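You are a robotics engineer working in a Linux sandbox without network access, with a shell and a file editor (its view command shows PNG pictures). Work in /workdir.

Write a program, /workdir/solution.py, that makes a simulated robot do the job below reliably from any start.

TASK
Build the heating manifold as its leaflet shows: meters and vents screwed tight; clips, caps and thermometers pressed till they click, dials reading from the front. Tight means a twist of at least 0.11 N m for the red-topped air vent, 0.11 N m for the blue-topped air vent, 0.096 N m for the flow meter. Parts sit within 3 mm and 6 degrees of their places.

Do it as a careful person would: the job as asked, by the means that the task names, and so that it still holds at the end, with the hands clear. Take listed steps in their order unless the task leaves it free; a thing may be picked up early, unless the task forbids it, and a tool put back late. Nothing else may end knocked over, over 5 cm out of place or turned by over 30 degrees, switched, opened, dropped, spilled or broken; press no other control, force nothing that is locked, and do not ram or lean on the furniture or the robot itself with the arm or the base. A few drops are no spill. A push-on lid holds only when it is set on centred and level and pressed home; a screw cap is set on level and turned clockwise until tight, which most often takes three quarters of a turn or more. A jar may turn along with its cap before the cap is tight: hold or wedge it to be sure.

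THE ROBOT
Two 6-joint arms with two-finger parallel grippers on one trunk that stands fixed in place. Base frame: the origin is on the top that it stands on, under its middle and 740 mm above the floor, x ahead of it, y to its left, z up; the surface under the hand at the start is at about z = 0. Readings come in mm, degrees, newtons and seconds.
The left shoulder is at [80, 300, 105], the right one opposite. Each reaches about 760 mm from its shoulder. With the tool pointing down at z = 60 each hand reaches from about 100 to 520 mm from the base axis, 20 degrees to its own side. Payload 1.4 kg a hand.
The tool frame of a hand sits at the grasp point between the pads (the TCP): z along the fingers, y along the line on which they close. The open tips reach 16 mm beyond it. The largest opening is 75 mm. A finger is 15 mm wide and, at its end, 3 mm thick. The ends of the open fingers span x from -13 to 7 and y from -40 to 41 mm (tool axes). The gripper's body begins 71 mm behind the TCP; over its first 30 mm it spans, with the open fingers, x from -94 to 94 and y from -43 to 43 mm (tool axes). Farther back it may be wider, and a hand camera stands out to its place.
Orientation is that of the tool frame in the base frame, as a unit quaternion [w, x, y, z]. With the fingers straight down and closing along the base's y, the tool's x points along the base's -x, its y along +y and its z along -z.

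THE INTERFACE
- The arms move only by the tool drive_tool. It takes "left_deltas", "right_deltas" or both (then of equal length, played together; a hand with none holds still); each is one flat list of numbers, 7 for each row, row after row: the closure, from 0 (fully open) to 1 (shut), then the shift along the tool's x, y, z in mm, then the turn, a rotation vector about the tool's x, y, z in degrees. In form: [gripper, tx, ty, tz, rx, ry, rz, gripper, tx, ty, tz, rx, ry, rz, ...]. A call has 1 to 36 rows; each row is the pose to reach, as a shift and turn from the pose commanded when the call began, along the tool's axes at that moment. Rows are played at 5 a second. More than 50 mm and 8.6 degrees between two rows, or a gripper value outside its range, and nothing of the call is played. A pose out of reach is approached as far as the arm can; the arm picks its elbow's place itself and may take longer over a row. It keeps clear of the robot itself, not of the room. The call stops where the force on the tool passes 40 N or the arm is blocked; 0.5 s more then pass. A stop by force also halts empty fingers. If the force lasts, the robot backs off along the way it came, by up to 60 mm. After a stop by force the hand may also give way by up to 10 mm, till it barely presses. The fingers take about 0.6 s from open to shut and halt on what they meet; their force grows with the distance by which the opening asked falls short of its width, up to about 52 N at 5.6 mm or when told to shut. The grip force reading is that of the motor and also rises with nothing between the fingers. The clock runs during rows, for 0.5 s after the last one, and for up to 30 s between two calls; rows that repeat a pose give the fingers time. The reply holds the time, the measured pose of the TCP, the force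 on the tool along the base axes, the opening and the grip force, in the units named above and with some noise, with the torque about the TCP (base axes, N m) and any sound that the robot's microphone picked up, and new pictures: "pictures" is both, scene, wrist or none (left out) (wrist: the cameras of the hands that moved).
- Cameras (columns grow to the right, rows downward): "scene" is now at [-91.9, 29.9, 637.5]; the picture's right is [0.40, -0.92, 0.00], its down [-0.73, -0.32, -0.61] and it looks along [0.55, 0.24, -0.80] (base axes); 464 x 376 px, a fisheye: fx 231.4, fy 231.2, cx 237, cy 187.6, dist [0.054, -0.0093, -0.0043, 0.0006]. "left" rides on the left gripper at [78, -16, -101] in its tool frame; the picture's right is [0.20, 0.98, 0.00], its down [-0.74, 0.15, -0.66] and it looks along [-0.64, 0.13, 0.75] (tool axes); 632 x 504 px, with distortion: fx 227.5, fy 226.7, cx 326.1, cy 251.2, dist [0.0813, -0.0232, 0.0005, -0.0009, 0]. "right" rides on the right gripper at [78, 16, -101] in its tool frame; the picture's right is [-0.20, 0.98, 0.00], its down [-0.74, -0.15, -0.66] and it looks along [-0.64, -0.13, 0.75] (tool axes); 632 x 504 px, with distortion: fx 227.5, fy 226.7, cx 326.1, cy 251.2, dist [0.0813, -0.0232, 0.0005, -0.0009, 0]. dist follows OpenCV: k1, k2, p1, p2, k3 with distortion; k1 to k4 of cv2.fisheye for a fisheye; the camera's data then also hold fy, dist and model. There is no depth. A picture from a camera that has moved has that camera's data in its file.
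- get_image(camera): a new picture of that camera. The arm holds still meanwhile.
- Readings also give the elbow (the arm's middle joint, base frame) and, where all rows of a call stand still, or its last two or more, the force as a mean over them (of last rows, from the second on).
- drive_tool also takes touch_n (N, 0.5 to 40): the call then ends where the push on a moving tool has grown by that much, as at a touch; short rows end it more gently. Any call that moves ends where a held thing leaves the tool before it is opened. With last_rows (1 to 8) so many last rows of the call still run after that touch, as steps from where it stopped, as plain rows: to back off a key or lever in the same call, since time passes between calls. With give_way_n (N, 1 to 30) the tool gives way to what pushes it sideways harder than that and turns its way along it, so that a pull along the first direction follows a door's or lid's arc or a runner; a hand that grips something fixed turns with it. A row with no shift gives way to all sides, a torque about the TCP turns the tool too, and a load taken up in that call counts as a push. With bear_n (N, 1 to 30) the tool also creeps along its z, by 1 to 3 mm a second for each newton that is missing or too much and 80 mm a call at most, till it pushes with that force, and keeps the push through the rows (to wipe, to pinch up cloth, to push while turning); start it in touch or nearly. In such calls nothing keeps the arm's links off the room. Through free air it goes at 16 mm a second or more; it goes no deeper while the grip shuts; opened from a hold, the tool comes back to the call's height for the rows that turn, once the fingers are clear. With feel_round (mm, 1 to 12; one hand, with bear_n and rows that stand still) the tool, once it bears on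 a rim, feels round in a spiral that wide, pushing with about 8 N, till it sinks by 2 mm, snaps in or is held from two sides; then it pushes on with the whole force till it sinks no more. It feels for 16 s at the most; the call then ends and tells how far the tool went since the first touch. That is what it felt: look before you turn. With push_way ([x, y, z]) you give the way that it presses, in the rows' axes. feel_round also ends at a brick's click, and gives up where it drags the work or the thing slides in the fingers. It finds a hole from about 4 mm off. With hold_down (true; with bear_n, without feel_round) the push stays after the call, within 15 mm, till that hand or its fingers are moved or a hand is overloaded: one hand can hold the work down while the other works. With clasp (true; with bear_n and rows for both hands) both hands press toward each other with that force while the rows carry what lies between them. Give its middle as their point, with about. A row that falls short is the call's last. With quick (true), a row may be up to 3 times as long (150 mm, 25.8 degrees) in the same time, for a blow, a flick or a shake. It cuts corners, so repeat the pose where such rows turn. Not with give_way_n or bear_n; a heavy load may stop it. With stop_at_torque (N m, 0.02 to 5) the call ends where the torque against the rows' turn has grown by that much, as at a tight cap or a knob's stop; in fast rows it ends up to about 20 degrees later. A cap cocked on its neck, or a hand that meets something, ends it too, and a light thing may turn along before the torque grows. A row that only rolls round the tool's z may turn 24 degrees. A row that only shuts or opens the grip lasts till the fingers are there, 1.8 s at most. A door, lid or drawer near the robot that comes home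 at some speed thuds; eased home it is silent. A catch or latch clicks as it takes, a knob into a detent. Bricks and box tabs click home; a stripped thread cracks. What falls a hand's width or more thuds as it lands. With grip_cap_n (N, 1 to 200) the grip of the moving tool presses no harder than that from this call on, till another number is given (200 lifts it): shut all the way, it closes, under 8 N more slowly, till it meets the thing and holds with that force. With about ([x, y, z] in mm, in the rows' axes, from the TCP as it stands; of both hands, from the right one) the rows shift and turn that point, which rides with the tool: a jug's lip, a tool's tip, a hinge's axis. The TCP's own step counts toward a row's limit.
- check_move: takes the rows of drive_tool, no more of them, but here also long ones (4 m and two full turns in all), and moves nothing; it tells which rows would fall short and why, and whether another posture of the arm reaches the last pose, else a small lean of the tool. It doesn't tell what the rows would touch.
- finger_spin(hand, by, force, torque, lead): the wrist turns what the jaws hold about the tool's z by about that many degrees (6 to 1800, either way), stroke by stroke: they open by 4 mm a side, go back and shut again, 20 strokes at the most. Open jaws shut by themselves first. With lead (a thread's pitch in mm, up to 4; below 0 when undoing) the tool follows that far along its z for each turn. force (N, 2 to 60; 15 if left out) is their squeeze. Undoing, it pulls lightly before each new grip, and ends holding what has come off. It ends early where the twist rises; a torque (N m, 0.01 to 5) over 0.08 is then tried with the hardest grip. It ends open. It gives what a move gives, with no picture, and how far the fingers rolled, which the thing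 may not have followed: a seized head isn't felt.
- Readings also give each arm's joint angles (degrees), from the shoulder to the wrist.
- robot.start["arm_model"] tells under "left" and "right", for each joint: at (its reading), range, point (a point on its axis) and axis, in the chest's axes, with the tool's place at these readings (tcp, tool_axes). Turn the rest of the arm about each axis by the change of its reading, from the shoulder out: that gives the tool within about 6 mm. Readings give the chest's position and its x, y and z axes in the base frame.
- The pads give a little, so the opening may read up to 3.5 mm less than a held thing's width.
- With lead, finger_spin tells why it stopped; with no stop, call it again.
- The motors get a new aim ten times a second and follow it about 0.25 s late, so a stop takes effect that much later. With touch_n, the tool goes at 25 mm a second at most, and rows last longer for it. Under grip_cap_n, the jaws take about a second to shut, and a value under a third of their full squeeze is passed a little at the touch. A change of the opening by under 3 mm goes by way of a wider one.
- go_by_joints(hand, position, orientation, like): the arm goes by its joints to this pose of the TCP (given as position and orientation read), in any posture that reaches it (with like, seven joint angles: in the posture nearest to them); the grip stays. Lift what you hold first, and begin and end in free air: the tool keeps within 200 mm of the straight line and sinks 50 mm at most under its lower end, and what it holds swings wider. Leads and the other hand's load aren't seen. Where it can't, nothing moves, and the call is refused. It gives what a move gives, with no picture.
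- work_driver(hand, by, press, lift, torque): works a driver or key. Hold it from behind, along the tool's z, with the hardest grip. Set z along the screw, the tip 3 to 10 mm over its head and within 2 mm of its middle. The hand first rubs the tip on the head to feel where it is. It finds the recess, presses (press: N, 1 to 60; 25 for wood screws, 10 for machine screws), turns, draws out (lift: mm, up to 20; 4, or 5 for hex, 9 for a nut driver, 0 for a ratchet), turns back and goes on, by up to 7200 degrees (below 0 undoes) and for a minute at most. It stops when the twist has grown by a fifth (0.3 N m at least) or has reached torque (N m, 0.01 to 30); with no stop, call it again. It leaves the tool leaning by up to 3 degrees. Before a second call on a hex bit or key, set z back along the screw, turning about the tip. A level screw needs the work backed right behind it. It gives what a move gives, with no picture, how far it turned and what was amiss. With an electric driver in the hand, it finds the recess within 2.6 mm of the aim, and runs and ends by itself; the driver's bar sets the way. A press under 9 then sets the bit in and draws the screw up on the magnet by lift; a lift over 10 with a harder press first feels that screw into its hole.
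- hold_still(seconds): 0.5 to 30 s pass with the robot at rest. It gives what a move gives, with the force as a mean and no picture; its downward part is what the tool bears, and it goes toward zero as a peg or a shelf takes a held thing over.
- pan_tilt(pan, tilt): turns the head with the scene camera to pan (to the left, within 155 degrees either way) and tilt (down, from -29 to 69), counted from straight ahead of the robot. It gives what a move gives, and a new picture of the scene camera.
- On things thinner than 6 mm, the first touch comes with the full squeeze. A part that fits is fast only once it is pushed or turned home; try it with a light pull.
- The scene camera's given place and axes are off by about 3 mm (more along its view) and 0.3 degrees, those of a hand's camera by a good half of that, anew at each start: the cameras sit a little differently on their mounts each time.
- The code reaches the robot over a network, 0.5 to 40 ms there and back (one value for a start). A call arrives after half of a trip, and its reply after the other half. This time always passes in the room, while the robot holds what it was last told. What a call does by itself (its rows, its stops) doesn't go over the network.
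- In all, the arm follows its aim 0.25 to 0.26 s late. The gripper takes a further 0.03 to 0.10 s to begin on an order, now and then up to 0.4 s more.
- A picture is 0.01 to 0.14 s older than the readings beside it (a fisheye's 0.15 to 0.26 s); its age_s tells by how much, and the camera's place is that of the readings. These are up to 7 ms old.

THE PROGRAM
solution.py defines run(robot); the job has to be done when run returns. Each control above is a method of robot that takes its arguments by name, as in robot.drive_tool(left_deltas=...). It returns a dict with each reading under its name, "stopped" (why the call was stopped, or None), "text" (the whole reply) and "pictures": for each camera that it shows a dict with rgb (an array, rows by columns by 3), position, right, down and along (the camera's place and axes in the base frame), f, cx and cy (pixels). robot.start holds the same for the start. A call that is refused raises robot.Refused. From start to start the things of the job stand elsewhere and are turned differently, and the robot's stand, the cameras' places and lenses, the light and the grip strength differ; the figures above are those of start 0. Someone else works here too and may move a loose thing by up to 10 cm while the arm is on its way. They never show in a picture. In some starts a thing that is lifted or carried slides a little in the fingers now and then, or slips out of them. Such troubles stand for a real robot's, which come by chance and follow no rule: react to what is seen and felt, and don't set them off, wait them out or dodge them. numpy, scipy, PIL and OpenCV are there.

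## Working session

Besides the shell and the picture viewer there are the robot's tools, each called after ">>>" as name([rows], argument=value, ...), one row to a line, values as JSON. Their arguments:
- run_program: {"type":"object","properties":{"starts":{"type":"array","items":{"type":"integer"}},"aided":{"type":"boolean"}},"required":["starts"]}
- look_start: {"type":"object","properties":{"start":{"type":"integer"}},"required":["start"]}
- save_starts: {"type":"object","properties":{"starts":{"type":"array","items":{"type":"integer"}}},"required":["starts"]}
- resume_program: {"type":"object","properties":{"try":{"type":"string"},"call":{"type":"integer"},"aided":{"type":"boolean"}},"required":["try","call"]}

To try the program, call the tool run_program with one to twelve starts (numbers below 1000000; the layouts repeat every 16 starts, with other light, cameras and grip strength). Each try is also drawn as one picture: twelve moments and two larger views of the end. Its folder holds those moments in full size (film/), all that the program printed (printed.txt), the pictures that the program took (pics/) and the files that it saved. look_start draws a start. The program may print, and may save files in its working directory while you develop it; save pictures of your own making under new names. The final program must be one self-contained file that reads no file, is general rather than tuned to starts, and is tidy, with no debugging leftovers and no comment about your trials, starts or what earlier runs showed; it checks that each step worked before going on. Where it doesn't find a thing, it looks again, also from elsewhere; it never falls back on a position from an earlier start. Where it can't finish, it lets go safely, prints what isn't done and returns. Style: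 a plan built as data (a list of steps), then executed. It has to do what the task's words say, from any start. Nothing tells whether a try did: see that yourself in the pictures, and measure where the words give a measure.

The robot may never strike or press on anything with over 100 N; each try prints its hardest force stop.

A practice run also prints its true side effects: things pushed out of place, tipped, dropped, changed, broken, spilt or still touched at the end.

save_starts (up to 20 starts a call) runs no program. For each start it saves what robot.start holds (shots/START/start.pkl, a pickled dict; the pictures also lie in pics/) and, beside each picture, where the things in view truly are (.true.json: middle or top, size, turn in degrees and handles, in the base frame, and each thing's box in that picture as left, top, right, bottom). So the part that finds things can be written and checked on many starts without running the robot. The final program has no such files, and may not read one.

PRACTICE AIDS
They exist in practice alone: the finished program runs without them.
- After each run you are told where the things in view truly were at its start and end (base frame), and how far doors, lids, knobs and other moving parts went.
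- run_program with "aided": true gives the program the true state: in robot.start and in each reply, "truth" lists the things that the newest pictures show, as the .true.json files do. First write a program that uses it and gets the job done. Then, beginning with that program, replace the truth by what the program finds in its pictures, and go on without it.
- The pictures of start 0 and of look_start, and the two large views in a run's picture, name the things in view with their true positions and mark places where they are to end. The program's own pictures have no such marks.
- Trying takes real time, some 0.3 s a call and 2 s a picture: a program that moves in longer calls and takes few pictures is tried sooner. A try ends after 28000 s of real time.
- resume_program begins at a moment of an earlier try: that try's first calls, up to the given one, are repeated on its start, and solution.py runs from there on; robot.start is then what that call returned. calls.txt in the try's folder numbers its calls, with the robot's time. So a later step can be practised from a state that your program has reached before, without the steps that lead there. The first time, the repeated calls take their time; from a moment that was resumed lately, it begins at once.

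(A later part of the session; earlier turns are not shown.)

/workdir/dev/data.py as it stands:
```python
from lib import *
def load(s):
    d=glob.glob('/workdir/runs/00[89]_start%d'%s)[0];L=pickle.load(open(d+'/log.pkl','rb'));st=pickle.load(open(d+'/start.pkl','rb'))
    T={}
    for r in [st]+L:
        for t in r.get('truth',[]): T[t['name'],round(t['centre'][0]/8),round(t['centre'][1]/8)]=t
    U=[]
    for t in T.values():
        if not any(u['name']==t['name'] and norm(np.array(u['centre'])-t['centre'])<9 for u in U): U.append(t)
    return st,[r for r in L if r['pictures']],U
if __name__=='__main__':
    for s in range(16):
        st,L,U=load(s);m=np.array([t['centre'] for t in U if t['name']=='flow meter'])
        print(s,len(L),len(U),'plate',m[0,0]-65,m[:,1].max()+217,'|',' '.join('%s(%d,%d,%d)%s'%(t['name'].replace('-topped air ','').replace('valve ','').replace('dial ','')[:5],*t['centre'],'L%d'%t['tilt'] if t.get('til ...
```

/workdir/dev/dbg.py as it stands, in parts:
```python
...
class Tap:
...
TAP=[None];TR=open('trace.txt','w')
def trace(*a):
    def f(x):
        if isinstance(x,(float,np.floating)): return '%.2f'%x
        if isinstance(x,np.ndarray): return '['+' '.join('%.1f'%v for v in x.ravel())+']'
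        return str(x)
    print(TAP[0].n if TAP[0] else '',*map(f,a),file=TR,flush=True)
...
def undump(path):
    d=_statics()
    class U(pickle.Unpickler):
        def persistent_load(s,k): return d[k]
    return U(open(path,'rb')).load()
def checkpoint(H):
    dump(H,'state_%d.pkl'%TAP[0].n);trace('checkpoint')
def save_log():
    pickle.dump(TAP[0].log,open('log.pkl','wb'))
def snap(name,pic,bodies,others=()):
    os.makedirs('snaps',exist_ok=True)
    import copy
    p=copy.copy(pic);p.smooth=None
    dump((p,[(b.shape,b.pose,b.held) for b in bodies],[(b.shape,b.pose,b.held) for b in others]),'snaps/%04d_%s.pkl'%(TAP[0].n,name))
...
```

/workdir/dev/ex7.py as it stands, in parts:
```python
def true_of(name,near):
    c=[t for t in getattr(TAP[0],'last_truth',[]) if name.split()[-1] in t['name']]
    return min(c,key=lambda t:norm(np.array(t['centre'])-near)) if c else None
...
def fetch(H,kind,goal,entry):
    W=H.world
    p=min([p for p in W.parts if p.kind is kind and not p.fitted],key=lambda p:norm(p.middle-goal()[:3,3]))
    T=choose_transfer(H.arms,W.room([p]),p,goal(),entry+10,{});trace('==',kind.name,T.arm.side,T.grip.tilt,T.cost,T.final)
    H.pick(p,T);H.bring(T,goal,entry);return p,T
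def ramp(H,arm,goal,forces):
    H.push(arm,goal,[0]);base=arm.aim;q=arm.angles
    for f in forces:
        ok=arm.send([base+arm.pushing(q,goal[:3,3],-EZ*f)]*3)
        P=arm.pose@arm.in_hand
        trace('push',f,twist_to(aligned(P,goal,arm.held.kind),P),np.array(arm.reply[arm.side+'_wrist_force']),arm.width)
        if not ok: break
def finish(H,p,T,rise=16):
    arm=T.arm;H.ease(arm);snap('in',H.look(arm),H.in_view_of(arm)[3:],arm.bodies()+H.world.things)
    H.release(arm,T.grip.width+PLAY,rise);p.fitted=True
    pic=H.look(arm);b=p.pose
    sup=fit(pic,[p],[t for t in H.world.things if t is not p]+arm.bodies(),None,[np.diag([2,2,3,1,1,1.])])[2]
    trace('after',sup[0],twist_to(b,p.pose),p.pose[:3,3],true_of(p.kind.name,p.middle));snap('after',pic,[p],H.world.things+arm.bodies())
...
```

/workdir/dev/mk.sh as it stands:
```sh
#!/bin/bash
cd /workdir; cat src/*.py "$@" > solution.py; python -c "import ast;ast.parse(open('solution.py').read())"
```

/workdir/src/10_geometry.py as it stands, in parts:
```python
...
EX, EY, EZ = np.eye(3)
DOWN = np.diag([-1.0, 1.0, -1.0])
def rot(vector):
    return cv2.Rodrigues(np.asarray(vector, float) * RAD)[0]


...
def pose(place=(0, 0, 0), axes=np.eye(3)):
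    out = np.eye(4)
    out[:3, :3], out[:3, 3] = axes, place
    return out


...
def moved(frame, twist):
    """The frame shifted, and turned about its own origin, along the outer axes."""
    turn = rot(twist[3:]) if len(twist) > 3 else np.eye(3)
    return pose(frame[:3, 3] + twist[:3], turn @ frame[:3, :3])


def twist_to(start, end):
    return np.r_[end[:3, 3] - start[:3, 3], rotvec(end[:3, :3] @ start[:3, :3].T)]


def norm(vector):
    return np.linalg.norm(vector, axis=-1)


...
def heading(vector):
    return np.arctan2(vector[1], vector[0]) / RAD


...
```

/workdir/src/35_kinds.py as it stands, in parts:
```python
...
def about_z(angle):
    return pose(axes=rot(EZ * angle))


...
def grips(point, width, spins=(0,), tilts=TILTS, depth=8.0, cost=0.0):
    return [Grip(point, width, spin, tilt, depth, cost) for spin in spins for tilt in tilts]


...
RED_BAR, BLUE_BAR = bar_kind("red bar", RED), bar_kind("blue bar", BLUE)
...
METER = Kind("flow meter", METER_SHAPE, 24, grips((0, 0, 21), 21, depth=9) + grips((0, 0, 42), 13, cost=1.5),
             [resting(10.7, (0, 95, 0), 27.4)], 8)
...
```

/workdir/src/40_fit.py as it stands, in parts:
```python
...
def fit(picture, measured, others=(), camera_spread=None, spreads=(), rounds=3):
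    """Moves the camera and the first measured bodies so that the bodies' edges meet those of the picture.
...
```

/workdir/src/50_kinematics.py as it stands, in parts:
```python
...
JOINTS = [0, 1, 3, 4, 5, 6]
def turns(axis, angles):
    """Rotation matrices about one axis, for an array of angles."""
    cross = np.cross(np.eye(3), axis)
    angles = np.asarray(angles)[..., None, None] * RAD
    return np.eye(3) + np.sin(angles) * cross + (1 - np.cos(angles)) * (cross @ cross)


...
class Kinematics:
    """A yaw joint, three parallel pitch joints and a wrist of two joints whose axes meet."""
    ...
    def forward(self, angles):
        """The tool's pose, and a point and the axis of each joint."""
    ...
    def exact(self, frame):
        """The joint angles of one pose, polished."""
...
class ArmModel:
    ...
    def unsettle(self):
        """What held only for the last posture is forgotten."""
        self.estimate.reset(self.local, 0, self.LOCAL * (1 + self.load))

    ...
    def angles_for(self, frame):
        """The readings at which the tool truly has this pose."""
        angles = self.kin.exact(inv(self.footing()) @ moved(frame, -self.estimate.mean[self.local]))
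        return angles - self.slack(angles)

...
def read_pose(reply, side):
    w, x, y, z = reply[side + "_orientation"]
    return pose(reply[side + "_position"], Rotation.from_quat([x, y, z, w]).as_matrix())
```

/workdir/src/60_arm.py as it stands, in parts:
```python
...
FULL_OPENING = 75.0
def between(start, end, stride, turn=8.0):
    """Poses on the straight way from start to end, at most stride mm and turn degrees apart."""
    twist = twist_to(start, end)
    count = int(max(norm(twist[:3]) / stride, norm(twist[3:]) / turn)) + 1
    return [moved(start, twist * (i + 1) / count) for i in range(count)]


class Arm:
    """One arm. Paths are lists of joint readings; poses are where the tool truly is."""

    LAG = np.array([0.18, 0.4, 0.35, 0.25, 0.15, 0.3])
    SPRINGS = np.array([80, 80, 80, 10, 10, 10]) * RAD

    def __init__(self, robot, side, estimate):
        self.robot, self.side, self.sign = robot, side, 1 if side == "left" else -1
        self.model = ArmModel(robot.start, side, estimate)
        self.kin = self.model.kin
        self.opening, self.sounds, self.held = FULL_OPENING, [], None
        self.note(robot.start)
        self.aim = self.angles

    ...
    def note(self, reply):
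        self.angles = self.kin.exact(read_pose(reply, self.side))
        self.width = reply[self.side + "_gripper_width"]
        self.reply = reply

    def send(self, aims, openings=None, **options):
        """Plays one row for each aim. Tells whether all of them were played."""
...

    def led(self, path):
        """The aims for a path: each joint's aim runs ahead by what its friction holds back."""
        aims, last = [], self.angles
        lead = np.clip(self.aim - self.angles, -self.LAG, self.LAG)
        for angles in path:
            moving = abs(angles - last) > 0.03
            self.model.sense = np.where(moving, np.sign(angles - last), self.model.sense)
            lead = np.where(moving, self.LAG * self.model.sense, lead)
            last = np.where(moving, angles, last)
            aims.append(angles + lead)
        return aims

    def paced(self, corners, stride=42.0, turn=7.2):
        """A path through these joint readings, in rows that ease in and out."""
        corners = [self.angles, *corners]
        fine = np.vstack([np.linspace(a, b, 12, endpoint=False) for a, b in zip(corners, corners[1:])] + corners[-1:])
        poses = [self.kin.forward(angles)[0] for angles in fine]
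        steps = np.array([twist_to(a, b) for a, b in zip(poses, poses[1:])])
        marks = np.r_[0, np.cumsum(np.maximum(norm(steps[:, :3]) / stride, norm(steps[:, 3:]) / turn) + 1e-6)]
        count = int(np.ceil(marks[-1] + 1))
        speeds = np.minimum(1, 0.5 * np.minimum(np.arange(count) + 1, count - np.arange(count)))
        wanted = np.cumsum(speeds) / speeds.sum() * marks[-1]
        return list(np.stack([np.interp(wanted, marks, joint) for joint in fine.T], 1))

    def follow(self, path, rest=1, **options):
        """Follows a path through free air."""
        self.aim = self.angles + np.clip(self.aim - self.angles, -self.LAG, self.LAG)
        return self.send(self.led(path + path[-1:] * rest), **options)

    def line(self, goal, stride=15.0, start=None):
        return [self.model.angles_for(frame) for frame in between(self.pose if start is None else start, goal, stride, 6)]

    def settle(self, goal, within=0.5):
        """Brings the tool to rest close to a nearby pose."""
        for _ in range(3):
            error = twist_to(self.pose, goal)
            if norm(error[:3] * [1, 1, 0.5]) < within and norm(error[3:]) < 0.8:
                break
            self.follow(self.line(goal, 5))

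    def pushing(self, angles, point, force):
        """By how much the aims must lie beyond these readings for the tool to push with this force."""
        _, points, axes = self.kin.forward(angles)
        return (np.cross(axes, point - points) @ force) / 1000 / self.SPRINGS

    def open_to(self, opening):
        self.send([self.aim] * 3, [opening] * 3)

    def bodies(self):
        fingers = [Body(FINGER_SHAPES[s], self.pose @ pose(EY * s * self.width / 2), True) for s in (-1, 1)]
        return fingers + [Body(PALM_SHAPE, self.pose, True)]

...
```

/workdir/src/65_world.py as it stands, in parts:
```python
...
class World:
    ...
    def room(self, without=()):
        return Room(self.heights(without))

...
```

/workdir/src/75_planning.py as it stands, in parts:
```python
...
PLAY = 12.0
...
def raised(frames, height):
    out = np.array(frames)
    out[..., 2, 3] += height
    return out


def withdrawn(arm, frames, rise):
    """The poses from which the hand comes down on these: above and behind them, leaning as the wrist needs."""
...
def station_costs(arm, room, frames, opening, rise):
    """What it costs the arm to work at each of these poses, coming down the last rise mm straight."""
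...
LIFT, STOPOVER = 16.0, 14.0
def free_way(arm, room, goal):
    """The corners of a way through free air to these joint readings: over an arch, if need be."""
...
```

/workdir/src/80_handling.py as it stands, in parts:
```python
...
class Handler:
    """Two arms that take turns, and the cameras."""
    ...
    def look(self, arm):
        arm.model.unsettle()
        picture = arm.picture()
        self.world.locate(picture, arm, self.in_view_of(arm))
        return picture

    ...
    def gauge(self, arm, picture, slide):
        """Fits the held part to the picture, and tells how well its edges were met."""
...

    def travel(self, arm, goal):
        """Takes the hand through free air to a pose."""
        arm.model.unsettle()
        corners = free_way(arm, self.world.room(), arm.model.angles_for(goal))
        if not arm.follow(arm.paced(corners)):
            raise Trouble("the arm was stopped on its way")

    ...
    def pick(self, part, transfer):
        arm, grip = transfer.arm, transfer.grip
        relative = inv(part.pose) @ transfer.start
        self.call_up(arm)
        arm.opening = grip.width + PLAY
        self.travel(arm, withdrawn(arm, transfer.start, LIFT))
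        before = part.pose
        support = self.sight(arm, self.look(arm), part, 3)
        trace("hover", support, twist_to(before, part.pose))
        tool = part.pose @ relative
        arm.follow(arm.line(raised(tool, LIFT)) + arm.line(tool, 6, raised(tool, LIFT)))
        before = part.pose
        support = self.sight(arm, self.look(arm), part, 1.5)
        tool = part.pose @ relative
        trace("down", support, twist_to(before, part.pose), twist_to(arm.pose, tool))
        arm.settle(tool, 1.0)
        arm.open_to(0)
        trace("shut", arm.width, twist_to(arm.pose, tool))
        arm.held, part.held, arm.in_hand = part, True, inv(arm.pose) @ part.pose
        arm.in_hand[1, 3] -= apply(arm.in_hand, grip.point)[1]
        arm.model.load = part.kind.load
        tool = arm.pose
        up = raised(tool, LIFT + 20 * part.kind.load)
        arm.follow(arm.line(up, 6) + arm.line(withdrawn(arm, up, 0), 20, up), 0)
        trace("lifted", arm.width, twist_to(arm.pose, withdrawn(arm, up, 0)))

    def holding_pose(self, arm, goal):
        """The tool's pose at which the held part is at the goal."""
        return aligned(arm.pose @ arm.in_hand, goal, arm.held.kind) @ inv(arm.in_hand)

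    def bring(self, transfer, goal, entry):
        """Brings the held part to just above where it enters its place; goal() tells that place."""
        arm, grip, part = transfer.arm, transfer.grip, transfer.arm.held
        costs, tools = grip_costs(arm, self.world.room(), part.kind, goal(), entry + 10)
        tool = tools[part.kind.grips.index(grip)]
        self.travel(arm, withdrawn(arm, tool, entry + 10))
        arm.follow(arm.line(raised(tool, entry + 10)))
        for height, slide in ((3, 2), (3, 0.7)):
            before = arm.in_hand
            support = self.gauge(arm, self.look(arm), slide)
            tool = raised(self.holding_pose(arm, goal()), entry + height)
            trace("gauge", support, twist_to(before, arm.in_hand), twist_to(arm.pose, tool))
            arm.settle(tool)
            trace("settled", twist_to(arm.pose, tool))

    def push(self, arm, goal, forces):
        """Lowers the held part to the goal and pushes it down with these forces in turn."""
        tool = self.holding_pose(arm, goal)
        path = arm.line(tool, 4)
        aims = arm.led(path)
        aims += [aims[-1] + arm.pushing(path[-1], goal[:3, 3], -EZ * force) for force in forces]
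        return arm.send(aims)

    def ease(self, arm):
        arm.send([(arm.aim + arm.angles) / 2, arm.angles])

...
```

```bash
cd /workdir; export OMP_NUM_THREADS=1 OPENBLAS_NUM_THREADS=1; cat > dev/lag2.py <<'E'
from data import *
d=sys.argv[1];log=pickle.load(open(d+'/log.pkl','rb'));st=load(int(d.split('start')[-1])%16)[0]
lo,hi=int(sys.argv[2]),int(sys.argv[3])
for h in ('left','right'):
    kin=Kinematics(st,h);cmd=read_pose(st,h);q=kin.exact(cmd);c=q
    for n,name,k,r in log:
        if h+'_deltas' in k:
            row=np.array(k[h+'_deltas']).reshape(-1,7);cmd=cmd@pose(row[-1,1:4],rot(row[-1,4:]))
            c2=kin.exact(cmd);q2=kin.exact(read_pose(r,h))
            if lo<=n<=hi: print(n,h[0],len(row),'dc',(c2-c).round(2),'dq',(q2-q).round(2),'c-q',(c2-q2).round(2))
            c,q=c2,q2
print(log[93][3])
E
python dev/lag2.py runs/010_start4 55 100; sed -n 76,100p runs/010_start4/calls.txt | tr '\n' ';'
```

```text
55 l 17 dc [ 60.24   1.48  -2.03   4.99  -4.79 -28.29] dq [ 60.06   1.09  -2.77   5.39  -4.7  -28.3 ] c-q [-0.01 -0.98 -0.78 -0.46  0.07 -0.34]
56 l 4 dc [  1.04   1.77   8.98 -11.28  -1.58   1.44] dq [  0.81   1.86   8.78 -11.34  -1.32   0.79] c-q [ 0.22 -1.07 -0.58 -0.39 -0.18  0.31]
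58 l 2 dc [-0.57 -0.16  1.2  -1.43 -1.   -0.81] dq [-0.3   0.03  1.47 -1.49 -0.86 -0.67] c-q [-0.04 -1.27 -0.86 -0.33 -0.32  0.17]
59 l 3 dc [-0.24 -0.2  -0.71  0.5  -0.13  0.52] dq [-0.24 -0.07 -0.28  0.24 -0.36  0.2 ] c-q [-0.05 -1.4  -1.29 -0.08 -0.1   0.48]
60 l 2 dc [-0.01 -0.13 -0.43 -0.5   0.3   0.25] dq [ 0.05 -0.04 -0.39 -0.24  0.25  0.6 ] c-q [-0.1  -1.5  -1.34 -0.34 -0.04  0.13]
62 l 2 dc [-0.08  0.94 -0.46  0.96 -0.37 -0.59] dq [-0.07  0.28 -0.45  0.72 -0.03 -0.62] c-q [-0.12 -0.84 -1.35 -0.1  -0.39  0.16]
63 l 2 dc [-0.02 -0.8   0.02 -0.52 -0.14  0.52] dq [-0.09 -0.16 -0.11 -0.33 -0.46  0.43] c-q [-0.05 -1.48 -1.22 -0.28 -0.06  0.26]
64 l 2 dc [ 0.36  0.02  0.69  0.5   0.34 -0.52] dq [ 0.17  0.04  0.04  0.49  0.14 -0.16] c-q [ 0.14 -1.5  -0.57 -0.27  0.13 -0.11]
65 l 5 dc [ 0.26  1.59  2.52 -3.84  0.09 -0.06] dq [ 0.24  1.2   1.91 -3.14  0.35 -0.11] c-q [ 0.17 -1.1   0.04 -0.98 -0.12 -0.06]
66 l 3 dc [ 0.01  0.85  0.68  0.08  0.33 -0.07] dq [-0.03 -0.15  0.39 -0.47 -0.01 -0.  ] c-q [ 0.2  -0.1   0.33 -0.42  0.21 -0.13]
67 l 3 dc [ 0.01  0.85  0.68  0.08  0.33 -0.07] dq [ 0.1  -0.02  0.09 -0.08  0.24  0.01] c-q [ 0.1   0.77  0.93 -0.26  0.29 -0.21]
68 l 3 dc [ 0.01  1.27  1.03  0.13  0.49 -0.1 ] dq [ 0.01  0.03  0.01  0.07  0.12 -0.01] c-q [ 0.1   2.01  1.94 -0.21  0.67 -0.3 ]
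69 l 2 dc [-0.03 -3.11 -2.97  0.05 -0.86  0.48] dq [-0.01 -0.17 -0.07 -0.   -0.11  0.19] c-q [ 0.08 -0.92 -0.96 -0.15 -0.08 -0.01]
71 l 3 dc [0. 0. 0. 0. 0. 0.] dq [ 0.05  0.13 -0.13  0.11 -0.01 -0.04] c-q [ 0.03 -1.05 -0.84 -0.26 -0.08  0.03]
72 l 6 dc [ -1.13  -3.37 -12.17  15.09  -0.44  -1.15] dq [ -0.73  -3.97 -13.09  14.72  -0.34  -0.9 ] c-q [-0.38 -0.45  0.08  0.11 -0.18 -0.21]
74 l 25 dc [-114.04  -14.19   -1.71    7.95   12.74   51.14] dq [-114.    -14.37   -1.68    7.98   12.7    51.03] c-q [-0.41 -0.27  0.05  0.07 -0.14 -0.11]
75 r 15 dc [118.37   4.11  15.04 -10.41  16.55  58.39] dq [118.11   4.65  14.61 -10.14  16.65  58.28] c-q [ 0.29  0.17  0.18 -0.31  0.12  0.07]
77 r 8 dc [ -1.23   3.15  12.   -15.74   0.    -1.8 ] dq [ -1.04   3.14  11.84 -15.65   0.07  -1.87] c-q [ 0.11  0.19  0.34 -0.4   0.06  0.14]
79 r 2 dc [-0.23 -0.79 -0.74 -0.19 -0.4  -0.98] dq [ 0.14 -0.26 -0.24 -0.16  0.08 -0.1 ] c-q [-0.26 -0.34 -0.16 -0.43 -0.42 -0.74]
80 r 2 dc [-0.43  0.8   0.7  -0.03 -0.31 -0.37] dq [-0.42  0.32  0.14 -0.21 -0.68 -0.79] c-q [-0.27  0.14  0.39 -0.24 -0.05 -0.32]
81 r 2 dc [-0.02 -0.8  -0.7   0.5   0.35  0.6 ] dq [-0.14 -0.4  -0.08  0.26  0.12  0.29] c-q [-0.15 -0.27 -0.22 -0.    0.18 -0.01]
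82 r 3 dc [0. 0. 0. 0. 0. 0.] dq [ 0.05 -0.05 -0.13  0.04  0.18  0.01] c-q [-0.2  -0.21 -0.1  -0.04 -0.   -0.02]
83 r 6 dc [  1.85  -3.44 -12.23  15.97   0.28   1.62] dq [  1.53  -3.71 -11.58  15.5    0.07   1.1 ] c-q [ 0.12  0.06 -0.75  0.43  0.21  0.51]
84 r 17 dc [  4.68  19.07 -28.35   3.93 -33.87 -96.69] dq [  4.7   18.87 -28.87   4.23 -33.57 -96.1 ] c-q [ 0.09  0.26 -0.23  0.12 -0.1  -0.08]
85 r 5 dc [  1.17   1.07  10.53 -11.71   0.53   1.65] dq [  1.18   1.24   9.95 -11.14   0.4    1.6 ] c-q [ 0.09  0.09  0.36 -0.44  0.03 -0.03]
87 r 3 dc [ 0.09  0.61  1.11 -1.09 -0.18 -0.51] dq [ 0.12  0.34  1.54 -1.52 -0.17 -0.31] c-q [ 0.06  0.36 -0.07 -0.01  0.02 -0.23]
88 r 2 dc [-0.03 -0.03 -0.7   0.5   0.22 -0.14] dq [-0.02  0.12 -0.41  0.43  0.07 -0.21] c-q [ 0.05  0.21 -0.36  0.05  0.18 -0.16]
89 r 2 dc [-0.01 -0.77 -0.01 -0.01  0.08  0.6 ] dq [ 0.14 -0.09 -0.33  0.16  0.21  0.3 ] c-q [-0.1  -0.48 -0.05 -0.11  0.05  0.14]
91 r 2 dc [ 0.24  1.04 -0.49  0.48  0.46  0.02] dq [ 0.14  0.31 -0.41  0.47  0.24  0.06] c-q [ 0.01  0.25 -0.12 -0.11  0.28  0.1 ]
92 r 2 dc [-0.36 -0.8   0.7  -0.5   0.07 -0.37] dq [-0.23 -0.11  0.09 -0.05  0.17 -0.17] c-q [-0.12 -0.45  0.49 -0.57  0.17 -0.1 ]
93 r 2 dc [-0.24  0.03  0.15 -0.12 -0.3   0.52] dq [-0.24 -0.2   0.71 -0.51 -0.13  0.11] c-q [-0.12 -0.22 -0.07 -0.18  0.    0.3 ]
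94 r 13 dc [  0.48   2.4    8.53 -10.18  -0.02   0.2 ] dq [  0.25   1.54   8.4  -10.41  -0.32   0.44] c-q [0.1  0.65 0.06 0.06 0.31 0.06]
95 r 3 dc [-0.    1.02  0.79  0.82  0.15  0.02] dq [ 0.16  0.06 -0.    0.04  0.14  0.12] c-q [-0.06  1.6   0.86  0.84  0.31 -0.04]
96 r 3 dc [-0.    1.02  0.79  0.82  0.15  0.02] dq [-0.13  0.07 -0.01  0.07 -0.15 -0.04] c-q [0.07 2.55 1.66 1.59 0.61 0.01]
97 r 3 dc [-0.    1.02  0.79  0.82  0.15  0.02] dq [-0.04  0.05  0.11 -0.06 -0.02  0.03] c-q [ 0.11  3.52  2.35  2.46  0.78 -0.01]
98 r 3 dc [-0.    1.02  0.79  0.82  0.15  0.02] dq [ 0.06  0.15 -0.12  0.22  0.09 -0.07] c-q [0.05 4.39 3.26 3.06 0.83 0.08]
99 r 3 dc [-0.    1.02  0.79  0.82  0.15  0.02] dq [-0.01  0.07 -0.01  0.17 -0.01  0.05] c-q [0.06 5.34 4.06 3.71 0.99 0.04]
100 r 3 dc [-0.    1.27  0.99  1.03  0.19  0.02] dq [-0.04  0.53  0.15  0.26  0.   -0.06] c-q [0.09 6.08 4.9  4.48 1.18 0.12]
{'stopped': None, 'text': "time: 147.6\nleft_position: [141.5, 543.7, 197.0]\nleft_orientation: [0.131, -0.624, 0.767, 0.075]\nleft_wrist_force: [0.5, -0.3, -0.7]\nleft_torque: [0.01, -0.03, 0.0]\nleft_gripper_width: 43.9\nleft_grasp_force: 0.0\nleft_joint angles: [-73.2, -7.5, 0.0, 94.5, 75.7, 88.7, 5.2]\nleft_elbow: [58.2, 286.2, 364.9]\nright_position: [289.9, 1.0, 60.3]\nright_orientation: [-0.143, 0.703, -0.686, -0.122]\nright_wrist_force: [0.6, 1.3, 2.7]\nright_torque: [0.06, -0.09, -0.07]\nright_gripper_width: 43.8\nright_grasp_force: 59.1\nright_joint angles: [51.4, 15.7, 0.0, 101.4, 44.9, 77.9, -38.1]\nright_elbow: [115.6, -228.0, 358.2]\nright joints allow a turn about the tool's z of: [160.0, -80.0]\nchest position: [-0.2, -0.1, 104.9]\nchest axes: [[1.0, 0.0, 0.0], [0.0, 1.0, 0.0], [0.0, 0.0, 1.0]]\nhead pan, tilt: [-2.5, 58.0]\nheard: snap", 'time': 147.6, 'left_position': [141.5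, 543.7, 197.0], 'left_orientation': [0.131, -0.624, 0.767, 0.075], 'left_wrist_force': [0.5, -0.3, -0.7], 'left_torque': [0.01, -0.03, 0.0], 'left_gripper_width': 43.9, 'left_grasp_force': 0.0, 'left_joint angles': [-73.2, -7.5, 0.0, 94.5, 75.7, 88.7, 5.2], 'left_elbow': [58.2, 286.2, 364.9], 'right_position': [289.9, 1.0, 60.3], 'right_orientation': [-0.143, 0.703, -0.686, -0.122], 'right_wrist_force': [0.6, 1.3, 2.7], 'right_torque': [0.06, -0.09, -0.07], 'right_gripper_width': 43.8, 'right_grasp_force': 59.1, 'right_joint angles': [51.4, 15.7, 0.0, 101.4, 44.9, 77.9, -38.1], 'right_elbow': [115.6, -228.0, 358.2], "right joints allow a turn about the tool's z of": [160.0, -80.0], 'chest position': [-0.2, -0.1, 104.9], 'chest axes': [[1.0, 0.0, 0.0], [0.0, 1.0, 0.0], [0.0, 0.0, 1.0]], 'head pan, tilt': [-2.5, 58.0], 'heard': 'snap', 'truth': [{'name': 'red-ended manifold bar', 'centre': [384.0, 81.0, 49.0], 'size': [293.0, 34.0, 74.0], 'yaw': -90.0, 'tilt': 0, 'foot_top_z': [12.0, 86.0]}, {'name': 'blue-ended manifold bar', 'centre': [287.0, 81.0, 49.0], 'size': [293.0, 34.0, 74.0], 'yaw': -90.0, 'tilt': 0, 'foot_top_z': [12.0, 86.0]}, {'name': 'valve insert', 'centre': [200.0, -175.0, 15.0], 'size': [20.0, 20.0, 29.0], 'yaw': 146.0, 'tilt': 0, 'foot_top_z': [0.0, 29.0]}, {'name': 'valve insert', 'centre': [279.0, -414.0, 15.0], 'size': [20.0, 20.0, 29.0], 'yaw': 89.0, 'tilt': 0, 'foot_top_z': [0.0, 29.0]}, {'name': 'valve insert', 'centre': [186.0, 5.0, 15.0], 'size': [20.0, 20.0, 29.0], 'yaw': -109.0, 'tilt': 0, 'foot_top_z': [0.0, 29.0]}, {'name': 'bar clip', 'centre': [287.0, -5.0, 45.0], 'size': [18.0, 45.0, 50.0], 'yaw': -91.0, 'tilt': 0, 'foot_top_z': [20.0, 71.0]}, {'name': 'bar clip', 'centre': [265.0, -199.0, 42.0], 'size': [18.0, 45.0, 50.0], 'yaw': -90.0, 'tilt':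 0, 'foot_top_z': [17.0, 67.0]}, {'name': 'bar clip', 'centre': [265.0, -261.0, 42.0], 'size': [18.0, 45.0, 50.0], 'yaw': -90.0, 'tilt': 0, 'foot_top_z': [17.0, 67.0]}, {'name': 'bar clip', 'centre': [265.0, -323.0, 42.0], 'size': [18.0, 45.0, 50.0], 'yaw': -90.0, 'tilt': 0, 'foot_top_z': [17.0, 67.0]}, {'name': 'flow meter', 'centre': [400.0, -137.0, 38.0], 'size': [21.0, 21.0, 57.0], 'yaw': -90.0, 'tilt': 0, 'foot_top_z': [9.0, 66.0]}, {'name': 'flow meter', 'centre': [400.0, -199.0, 38.0], 'size': [21.0, 21.0, 57.0], 'yaw': -90.0, 'tilt': 0, 'foot_top_z': [9.0, 66.0]}, {'name': 'flow meter', 'centre': [400.0, -261.0, 38.0], 'size': [21.0, 21.0, 57.0], 'yaw': -90.0, 'tilt': 0, 'foot_top_z': [9.0, 66.0]}, {'name': 'valve cap', 'centre': [485.0, -131.0, 32.0], 'size': [33.0, 31.0, 30.0], 'yaw': -94.0, 'tilt': 0, 'foot_top_z': [17.0, 47.0]}, {'name': 'valve cap', 'centre': [467.0, -199.0, 32.0], 'size': [33.0, 31.0, 30.0], 'yaw': -90.0, 'tilt': 0, 'foot_top_z': [17.0, 47.0]}, {'name': 'valve cap', 'centre': [467.0, -261.0, 32.0], 'size': [33.0, 31.0, 30.0], 'yaw': -90.0, 'tilt': 0, 'foot_top_z': [17.0, 47.0]}, {'name': 'red-topped air vent', 'centre': [483.0, -58.0, 30.0], 'size': [28.0, 28.0, 59.0], 'yaw': 158.0, 'tilt': 0, 'foot_top_z': [0.0, 59.0]}]}
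76 124.6 s get_image;77 127.0 s drive_tool;78 127.0 s get_image;79 128.1 s drive_tool;80 129.0 s drive_tool;81 129.9 s drive_tool;82 131.3 s drive_tool;83 133.0 s drive_tool;84 137.0 s drive_tool;85 138.5 s drive_tool;86 138.5 s get_image;87 139.8 s drive_tool;88 140.7 s drive_tool;89 141.6 s drive_tool;90 141.6 s get_image;91 142.6 s drive_tool;92 143.5 s drive_tool;93 144.4 s drive_tool;94 147.6 s drive_tool;95 148.7 s drive_tool;96 149.8 s drive_tool;97 150.9 s drive_tool;98 152.0 s drive_tool;99 153.1 s drive_tool;100 154.2 s drive_tool;
```

```bash
cd /workdir; cat > dev/ex8.py <<'E'
def run(robot):
    TAP[0]=Tap(robot);H=Handler(TAP[0]);A=H.arms[1];kin=A.kin
    p=np.array([330,-100,130.]);T=pose(p,rot(EZ*heading(p-kin.base))@rot(-EY*22)@DOWN)
    A.follow(A.paced([kin.exact(T)]))
    rs=np.random.default_rng(0);L=A.LAG;q0=kin.exact(T)
    def seq(m,q,G):
        if m=='plain': return [q]*2
        if m=='d1': return [q+L*a for a in (2,-1.7,1.4,-1.1,.8,-.5,0)]
        if m=='d2': return [q+L*a for a in (1.6,1.6,-1.2,-1.2,.8,.8,-.4,-.4,0)]
        if m=='d3': return [q+L*a for a in (3,-3,2.5,-2.5,2,-2,1.5,-1.5,1,-1,.5,0)]
        if m=='d4': return [q+L*a*np.array([1,1,-1,1,1,1]) for a in (3,-3,2.5,-2.5,2,-2,1.5,-1.5,1,-1,.5,0)]
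        if m=='down': return [kin.exact(raised(G,h)) for h in (8,8,6,4,2,0,0)]
        if m=='slow': return [kin.exact(raised(G,h)) for h in (8,8,7,6,5,4,3,2,1,0,0)]
    for m in ('plain','d1','d2','d3','d4','down','slow'):
        E=[];Q=[]
        for i in range(8):
            G=moved(T,rs.normal(size=3)*2);q=kin.exact(G);A.send(seq(m,q,G))
            E.append(twist_to(G,kin.forward(A.angles)[0]));Q.append(np.array(A.reply['right_joint angles'])[JOINTS]-q)
        print(m,'mean',np.mean(E,0),'sd',np.std(E,0),'| q',np.mean(Q,0),np.std(Q,0))
    for i in range(4):
        A.send([A.aim]*2);print(twist_to(G,kin.forward(A.angles)[0]),A.reply['right_joint angles'])
    save_log()
E
dev/mk.sh dev/aid.py dev/dbg.py dev/ex8.py
```

```text
(no output)
```

>>> run_program(starts=[4], aided=true)

```text
start 4: the program ran to its end; ended at 131 s after 61 calls; force stops 0; side effects: none; picture: runs/011_start4/film.png
truly, at the start (base frame, mm): red-ended manifold bar middle [356.0, 479.0, 42.0], turned -1.0 degrees; blue-ended manifold bar middle [355.0, 399.0, 42.0], turned -1.0 degrees; valve insert middle [200.0, -175.0, 15.0], turned 146.0 degrees; valve insert middle [279.0, -414.0, 15.0], turned 89.0 degrees; bar clip middle [276.0, -129.0, 42.0], turned 164.0 degrees; bar clip middle [265.0, -199.0, 42.0], turned -90.0 degrees; bar clip middle [265.0, -261.0, 42.0], turned -90.0 degrees; bar clip middle [265.0, -323.0, 42.0], turned -90.0 degrees; flow meter middle [400.0, -137.0, 38.0], turned -90.0 degrees; flow meter middle [400.0, -199.0, 38.0], turned -90.0 degrees; flow meter middle [400.0, -261.0, 38.0], turned -90.0 degrees; valve cap middle [485.0, -131.0, 32.0], turned -94.0 degrees; valve cap middle [467.0, -199.0, 32.0], turned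 -90.0 degrees; valve cap middle [467.0, -261.0, 32.0], turned -90.0 degrees; red-topped air vent middle [483.0, -58.0, 30.0], turned 158.0 degrees; blue-topped air vent middle [153.0, -199.0, 30.0], turned 68.0 degrees
truly, at the end (base frame, mm): red-ended manifold bar middle [356.0, 479.0, 42.0], turned -1.0 degrees; blue-ended manifold bar middle [355.0, 399.0, 42.0], turned -1.0 degrees; valve insert middle [200.0, -175.0, 15.0], turned 146.0 degrees; valve insert middle [279.0, -414.0, 15.0], turned 89.0 degrees; bar clip middle [276.0, -129.0, 42.0], turned 164.0 degrees; bar clip middle [265.0, -199.0, 42.0], turned -90.0 degrees; bar clip middle [265.0, -261.0, 42.0], turned -90.0 degrees; bar clip middle [265.0, -323.0, 42.0], turned -90.0 degrees; flow meter middle [400.0, -137.0, 38.0], turned -90.0 degrees; flow meter middle [400.0, -199.0, 38.0], turned -90.0 degrees; flow meter middle [400.0, -261.0, 38.0], turned -90.0 degrees; valve cap middle [485.0, -131.0, 32.0], turned -94.0 degrees; valve cap middle [467.0, -199.0, 32.0], turned -90.0 degrees; valve cap middle [467.0, -261.0, 32.0], turned -90.0 degrees; red-topped air vent middle [483.0, -58.0, 30.0], turned 158.0 degrees; blue-topped air vent middle [153.0, -199.0, 30.0], turned 68.0 degrees
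plain mean [-0.41 -0.11 -0.79  0.12  0.1   0.08] sd [1.2  0.71 0.69 0.06 0.1  0.06] | q [-0.01 -0.11  0.33 -0.18 -0.17 -0.05] [0.11 0.3  0.37 0.2  0.07 0.15]
d1 mean [-0.08  0.03 -0.1   0.   -0.1  -0.01] sd [0.49 0.24 0.84 0.09 0.13 0.08] | q [ 0.07 -0.12  0.18 -0.12  0.08  0.06] [0.07 0.11 0.15 0.11 0.12 0.1 ]
d2 mean [-0.07  0.14 -0.59 -0.05  0.07 -0.02] sd [0.23 0.44 0.58 0.07 0.06 0.12] | q [ 0.06  0.    0.13 -0.08  0.05  0.07] [0.1  0.09 0.09 0.05 0.11 0.1 ]
d3 mean [-0.2  -0.05 -0.46 -0.09 -0.04  0.  ] sd [0.27 0.37 0.78 0.06 0.09 0.13] | q [ 0.06 -0.04  0.18 -0.08  0.1   0.  ] [0.07 0.1  0.1  0.08 0.08 0.09]
d4 mean [-0.46 -0.09 -0.91 -0.1   0.09  0.02] sd [0.21 0.24 0.31 0.07 0.05 0.05] | q [ 0.08 -0.04  0.22 -0.08  0.04  0.02] [0.04 0.08 0.15 0.12 0.05 0.09]
down mean [-0.04 -0.37  0.31 -0.12  0.09 -0.03] sd [0.23 0.47 1.22 0.11 0.19 0.08] | q [-0.    0.04 -0.11  0.23  0.03 -0.02] [0.11 0.2  0.13 0.1  0.1  0.14]
slow mean [ 0.19 -0.    0.92 -0.16 -0.   -0.13] sd [0.35 0.22 1.06 0.11 0.18 0.1 ] | q [ 0.09  0.06 -0.28  0.3   0.19  0.11] [0.07 0.16 0.11 0.06 0.07 0.1 ]
[ 0.3   0.33  2.57  0.01 -0.21 -0.19] [36.7, 3.0, 0.0, 100.7, 54.0, 90.2, 0.2]
[ 0.3   0.33  2.57  0.01 -0.21 -0.19] [36.7, 3.0, 0.0, 100.7, 54.0, 90.2, 0.2]
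[ 0.3   0.23  2.47  0.01 -0.21 -0.19] [36.7, 3.1, 0.0, 100.7, 54.0, 90.2, 0.2]
[ 0.3   0.23  2.47  0.01 -0.21 -0.19] [36.6, 3.1, 0.0, 100.7, 54.0, 90.2, 0.2]
```

```bash
cd /workdir; python - <<'E'
p='/workdir/src/60_arm.py';s=open(p).read()
a=s.index("    def led(self, path):");b=s.index("    def paced(")
s=s[:a]+'''    def led(self, path):
        """The aims for a path: each joint's aim runs ahead by what its friction holds back."""
        aims, last = [], self.angles
        for angles in path:
            moving = abs(angles - last) > 0.25
            self.model.sense = np.where(moving, np.sign(angles - last), self.model.sense)
            last = np.where(moving, angles, last)
            aims.append(angles + self.DRAG * self.model.sense * (last != self.angles))
        return aims

'''+s[b:]
a=s.index("    def follow(");b=s.index("    def pushing(")
s=s[:a]+'''    def follow(self, path, rest=1, **options):
        """Follows a path; tells whether it got to the end."""
        return self.send(self.led(path + path[-1:] * rest), **options)

    def arrive(self, path):
        """Follows a path and shakes the joints free at its end, so that they come to rest at their aims."""
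        done = self.send(self.led(path) + [path[-1] + self.STICK * k for k in (2, -1.8, 1.5, -1.2, 0.9, -0.5, 0, 0)])
        self.aim = self.angles
        return done

    def line(self, goal, stride=15.0, start=None):
        return [self.model.angles_for(frame) for frame in between(self.pose if start is None else start, goal, stride, 6)]

    def come_down(self, goal, height, within):
        """Comes straight down on a pose from this height, and once or twice more if it ends beside it."""
        aim = goal
        for _ in range(3):
            above = raised(aim, height)
            self.follow(self.line(above) + self.line(aim, max(2.5, height / 4), above), 0)
            error = twist_to(self.pose, goal)
            trace("came", error)
            if norm(error[:3] * [1, 1, 0.3]) < within:
                break
            aim, height = moved(aim, 0.7 * error), 6

'''+s[b:]
s=s.replace("    LAG = np.array([0.18, 0.4, 0.35, 0.25, 0.15, 0.3])\n","    STICK = np.array([0.18, 0.4, 0.35, 0.25, 0.15, 0.3])\n    DRAG = np.array([0.1, 0.2, 0.25, 0.25, 0.1, 0.15])\n")
s=s.replace("self.opening, self.sounds, self.held = FULL_OPENING, [], None","self.opening, self.heard, self.held, self.in_hand = FULL_OPENING, \"\", None, np.eye(4)")
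s=s.replace("        self.reply = reply\n","        self.reply, self.heard = reply, self.heard + \" \" + str(reply.get(\"heard\", \"\"))\n")
open(p,'w').write(s)
p='/workdir/src/80_handling.py';s=open(p).read()
s=s.replace('''    def travel(self, arm, goal):
        """Takes the hand through free air to a pose."""
        arm.model.unsettle()
        corners = free_way(arm, self.world.room(), arm.model.angles_for(goal))
        if not arm.follow(arm.paced(corners)):
''','''    def travel(self, arm, goal, then=None):
        """Takes the hand through free air to a pose, and then straight on to another."""
        arm.model.unsettle()
        path = arm.paced(free_way(arm, self.world.room(), arm.model.angles_for(goal)))
        if not (arm.follow(path) if then is None else arm.arrive(path + arm.line(then, 15, goal))):
''')
s=s.replace("self.travel(arm, withdrawn(arm, transfer.start, LIFT))","hover = withdrawn(arm, transfer.start, LIFT)\n        self.travel(arm, hover, hover)")
s=s.replace("arm.follow(arm.line(raised(tool, LIFT)) + arm.line(tool, 6, raised(tool, LIFT)))","arm.come_down(tool, LIFT, 2)")
s=s.replace("        arm.settle(tool, 1.0)\n","")
a=s.index("        self.travel(arm, withdrawn(arm, tool, entry + 10))");b=s.index("    def push(")
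s=s[:a]+'''        self.travel(arm, withdrawn(arm, tool, entry + 10), raised(tool, entry + 10))
        before = arm.in_hand
        picture = self.look(arm)
        support = self.gauge(arm, picture, 2)
        snap("gauge", picture, [part], self.world.things + arm.bodies())
        tool = raised(self.holding_pose(arm, goal()), entry + 2.5)
        trace("gauge", support, twist_to(before, arm.in_hand), twist_to(arm.pose, tool))
        arm.come_down(tool, 6, 0.7)

'''+s[b:]
open(p,'w').write(s)
s=open('/workdir/dev/ex7.py').read()
open('/workdir/dev/exlib.py','w').write(s[:s.index('def run(robot)')]+'''
def resume(robot,path):
    TAP[0]=Tap(robot,int(path.split('_')[-1][:-4]));return undump(path)
''')
E
cat > dev/ex9.py <<'E'
def turning(arm,room,kind,frame,grips):
    best=None
    for g in grips:
        tools=frame@kind.turns@g.frame;c=station_costs(arm,room,tools,g.width+PLAY,8)
        for i in range(24):
            for n in range(3,13):
                cc=c[(i-np.arange(n+1))%24].max()+g.cost+60/n
                if best is None or cc<best[0]: best=(cc,g,tools[i],n*15)
    return best
def run(robot):
    H=resume(robot,'/workdir/runs/010_start4/state_105.pkl');W=H.world
    for a in H.arms: a.heard=''
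    bars={p.kind:p for p in W.parts if p.fitted}
    for k in (RED_BAR,BLUE_BAR): bars[k].pose[2,3]=12
    try:
        goal=lambda:bars[RED_BAR].pose@pose((50,0,53))
        p,T=fetch(H,METER,goal,8);arm=T.arm;ramp(H,arm,goal(),[2,5]);finish(H,p,T);checkpoint(H)
        c,g,tool,span=turning(arm,W.room([p]),METER,pose(np.r_[goal()[:2,3],p.pose[2,3]]),METER.grips[:29]);trace('turning',c,g.tilt,span)
        H.travel(arm,withdrawn(arm,tool,16),withdrawn(arm,tool,16));H.look(arm);arm.come_down(tool,16,1.5)
        about=lambda a:pose(goal()[:3,3])@about_z(-a)@pose(-goal()[:3,3])
        tot=0
        while tot<900:
            arm.open_to(0);z=arm.pose[2,3];trace('stroke',tot,arm.width,twist_to(tool,arm.pose))
            for a in range(0,span,30):
                path=[arm.model.angles_for(about(b)@tool) for b in np.arange(a+7.5,min(a+30,span)+1,7.5)]
                aims=[x+arm.pushing(q,goal()[:3,3],-EZ*4) for x,q in zip(arm.led(path),path)]
                ok=arm.send(aims);r=arm.reply;b=min(a+30,span)
                trace(' turn',tot+b,twist_to(about(b)@tool,arm.pose),np.array(r[arm.side+'_wrist_force']),np.array(r[arm.side+'_torque'])*100,arm.width)
            tot+=span
            H.ease(arm);arm.open_to(g.width+PLAY)
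            arm.follow([arm.model.angles_for(about(b)@tool) for b in np.arange(span,-1,-7.5)])
            pic=H.look(arm);sup=fit(pic,[p],[t for t in W.things if t is not p]+arm.bodies(),None,[np.diag([1,1,2,1,1,1.])])[2]
            trace('seen',sup[0],p.pose[:3,3],true_of('meter',p.middle))
            if 'crack' in arm.heard: break
        snap('screwed',pic,[p],W.things+arm.bodies())
        arm.follow(arm.line(raised(tool,16))+arm.line(withdrawn(arm,tool,16),20,raised(tool,16)));checkpoint(H)
    finally: save_log()
E
dev/mk.sh dev/aid.py dev/dbg.py dev/exlib.py dev/ex9.py
```

```text
(no output)
```

>>> resume_program(try="010_start4", call=105, aided=true)

```text
start 4: the program crashed; ended at 206 s after 32 calls; force stops 0; side effects: mf meter is still touched; picture: runs/012_start4/film.png
truly, at the start (base frame, mm): red-ended manifold bar middle [356.0, 479.0, 42.0], turned -1.0 degrees; blue-ended manifold bar middle [355.0, 399.0, 42.0], turned -1.0 degrees; valve insert middle [200.0, -175.0, 15.0], turned 146.0 degrees; valve insert middle [279.0, -414.0, 15.0], turned 89.0 degrees; bar clip middle [276.0, -129.0, 42.0], turned 164.0 degrees; bar clip middle [265.0, -199.0, 42.0], turned -90.0 degrees; bar clip middle [265.0, -261.0, 42.0], turned -90.0 degrees; bar clip middle [265.0, -323.0, 42.0], turned -90.0 degrees; flow meter middle [400.0, -137.0, 38.0], turned -90.0 degrees; flow meter middle [400.0, -199.0, 38.0], turned -90.0 degrees; flow meter middle [400.0, -261.0, 38.0], turned -90.0 degrees; valve cap middle [485.0, -131.0, 32.0], turned -94.0 degrees; valve cap middle [467.0, -199.0, 32.0], turned -90.0 degrees; valve cap middle [467.0, -261.0, 32.0], turned -90.0 degrees; red-topped air vent middle [483.0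, -58.0, 30.0], turned 158.0 degrees; blue-topped air vent middle [153.0, -199.0, 30.0], turned 68.0 degrees
truly, at the end (base frame, mm): red-ended manifold bar middle [383.0, 81.0, 49.0], turned -90.0 degrees; blue-ended manifold bar middle [287.0, 81.0, 49.0], turned -90.0 degrees; valve insert middle [200.0, -175.0, 15.0], turned 146.0 degrees; valve insert middle [279.0, -414.0, 15.0], turned 89.0 degrees; bar clip middle [287.0, -5.0, 45.0], turned -91.0 degrees; bar clip middle [265.0, -199.0, 42.0], turned -90.0 degrees; bar clip middle [265.0, -261.0, 42.0], turned -90.0 degrees; flow meter middle [382.0, 30.0, 98.0], turned 134.0 degrees; flow meter middle [400.0, -199.0, 38.0], turned -90.0 degrees; valve cap middle [485.0, -131.0, 32.0], turned -94.0 degrees; valve cap middle [467.0, -199.0, 32.0], turned -90.0 degrees; red-topped air vent middle [483.0, -58.0, 30.0], turned 158.0 degrees; blue-topped air vent middle [153.0, -199.0, 30.0], turned 68.0 degrees; dial thermometer middle [405.0, 321.0, 22.0], turned -91.0 degrees; dial thermometer middle [305.0, 322.0, 22.0], turned -91.0 degrees; manifold stand middle [335.0, 80.0, 15.0], turned -90.0 degrees
Traceback (most recent call last):
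  File "solution.py", line 1477, in run
    ok=arm.send(aims);r=arm.reply;b=min(a+30,span)
  File "solution.py", line 803, in send
    self.note(self.robot.drive_tool(**{self.side + "_deltas": [float(x) for x in rows]}, **options))
              ~~~~~~~~~~~~~~~~~~~~~^^^^^^^^^^^^^^^^^^^^^^^^^^^^^^^^^^^^^^^^^^^^^^^^^^^^^^^^^^^^^^^^
  File "solution.py", line 1361, in call
    r=f(**k);s.n+=1;s.see(r)
Refused: row 1 steps farther than a row can; nothing moved
```

```bash
cd /workdir; cat $(ls -d runs/* | tail -1)/trace.txt
```

```text
105 == flow meter right 15.00 5.18 True
107 hover 0.73 [0.3 0.4 0.0 0.0 0.0 0.0]
108 came [-0.2 1.6 -0.1 0.1 -0.0 0.1]
109 down 0.41 [-0.0 -0.1 0.0 0.0 0.0 0.0] [-0.2 1.6 -0.3 0.1 0.0 0.1]
110 shut 20.10 [-0.2 1.6 -0.4 -0.2 -0.1 0.1]
111 lifted 20.10 [1.4 1.1 1.0 0.1 -0.3 0.0]
113 gauge 0.38 [0.7 0.2 -1.4 -0.3 0.4 0.1] [1.2 -0.1 -5.7 0.4 -0.9 -0.0]
114 came [-0.5 0.1 0.3 -0.1 0.0 0.2]
116 push 2 [0.4 -0.8 4.5 0.3 -0.4 0.0] [-0.3 1.1 2.7] 20.10
117 push 5 [-0.3 0.1 4.1 0.4 -0.5 -0.0] [1.8 2.0 6.5] 20.10
122 after 0.73 [-0.3 0.1 0.3 -0.1 0.1 0.0] [382.8 29.9 70.7] {'name': 'flow meter', 'centre': [383.0, 30.0, 98.0], 'size': [21.0, 21.0, 57.0], 'yaw': -75.0, 'tilt': 0, 'foot_top_z': [70.0, 127.0]}
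122 checkpoint
122 turning 10.60 37.50 150
125 came [-0.2 0.6 -0.8 -0.2 -0.1 0.0]
126 stroke 0 20.40 [0.3 -1.2 -0.8 0.1 0.2 -0.4]
127  turn 30 [-1.3 -1.3 -1.5 0.1 0.4 0.2] [2.7 0.7 4.9] [11.0 -2.0 10.0] 20.40
128  turn 60 [-2.1 -0.9 -1.4 -0.1 0.7 0.2] [-0.3 -2.5 4.7] [20.0 -4.0 14.0] 20.40
129  turn 90 [-3.3 -0.2 -1.8 0.0 0.5 0.2] [-2.2 -2.9 3.1] [10.0 -19.0 13.0] 20.40
130  turn 120 [-2.1 -0.4 -1.5 0.3 0.6 -0.0] [0.1 1.5 4.3] [6.0 -12.0 7.0] 20.40
131  turn 150 [-3.2 2.3 -2.3 0.4 0.3 0.4] [-3.5 -8.7 0.2] [1.0 -7.0 7.0] 20.40
135 seen 0.42 [382.8 30.1 68.6] {'name': 'flow meter', 'centre': [383.0, 30.0, 98.0], 'size': [21.0, 21.0, 57.0], 'yaw': 134.0, 'tilt': 0, 'foot_top_z': [69.0, 126.0]}
136 stroke 150 20.20 [-1.2 0.5 1.1 0.3 -0.2 0.0]
```

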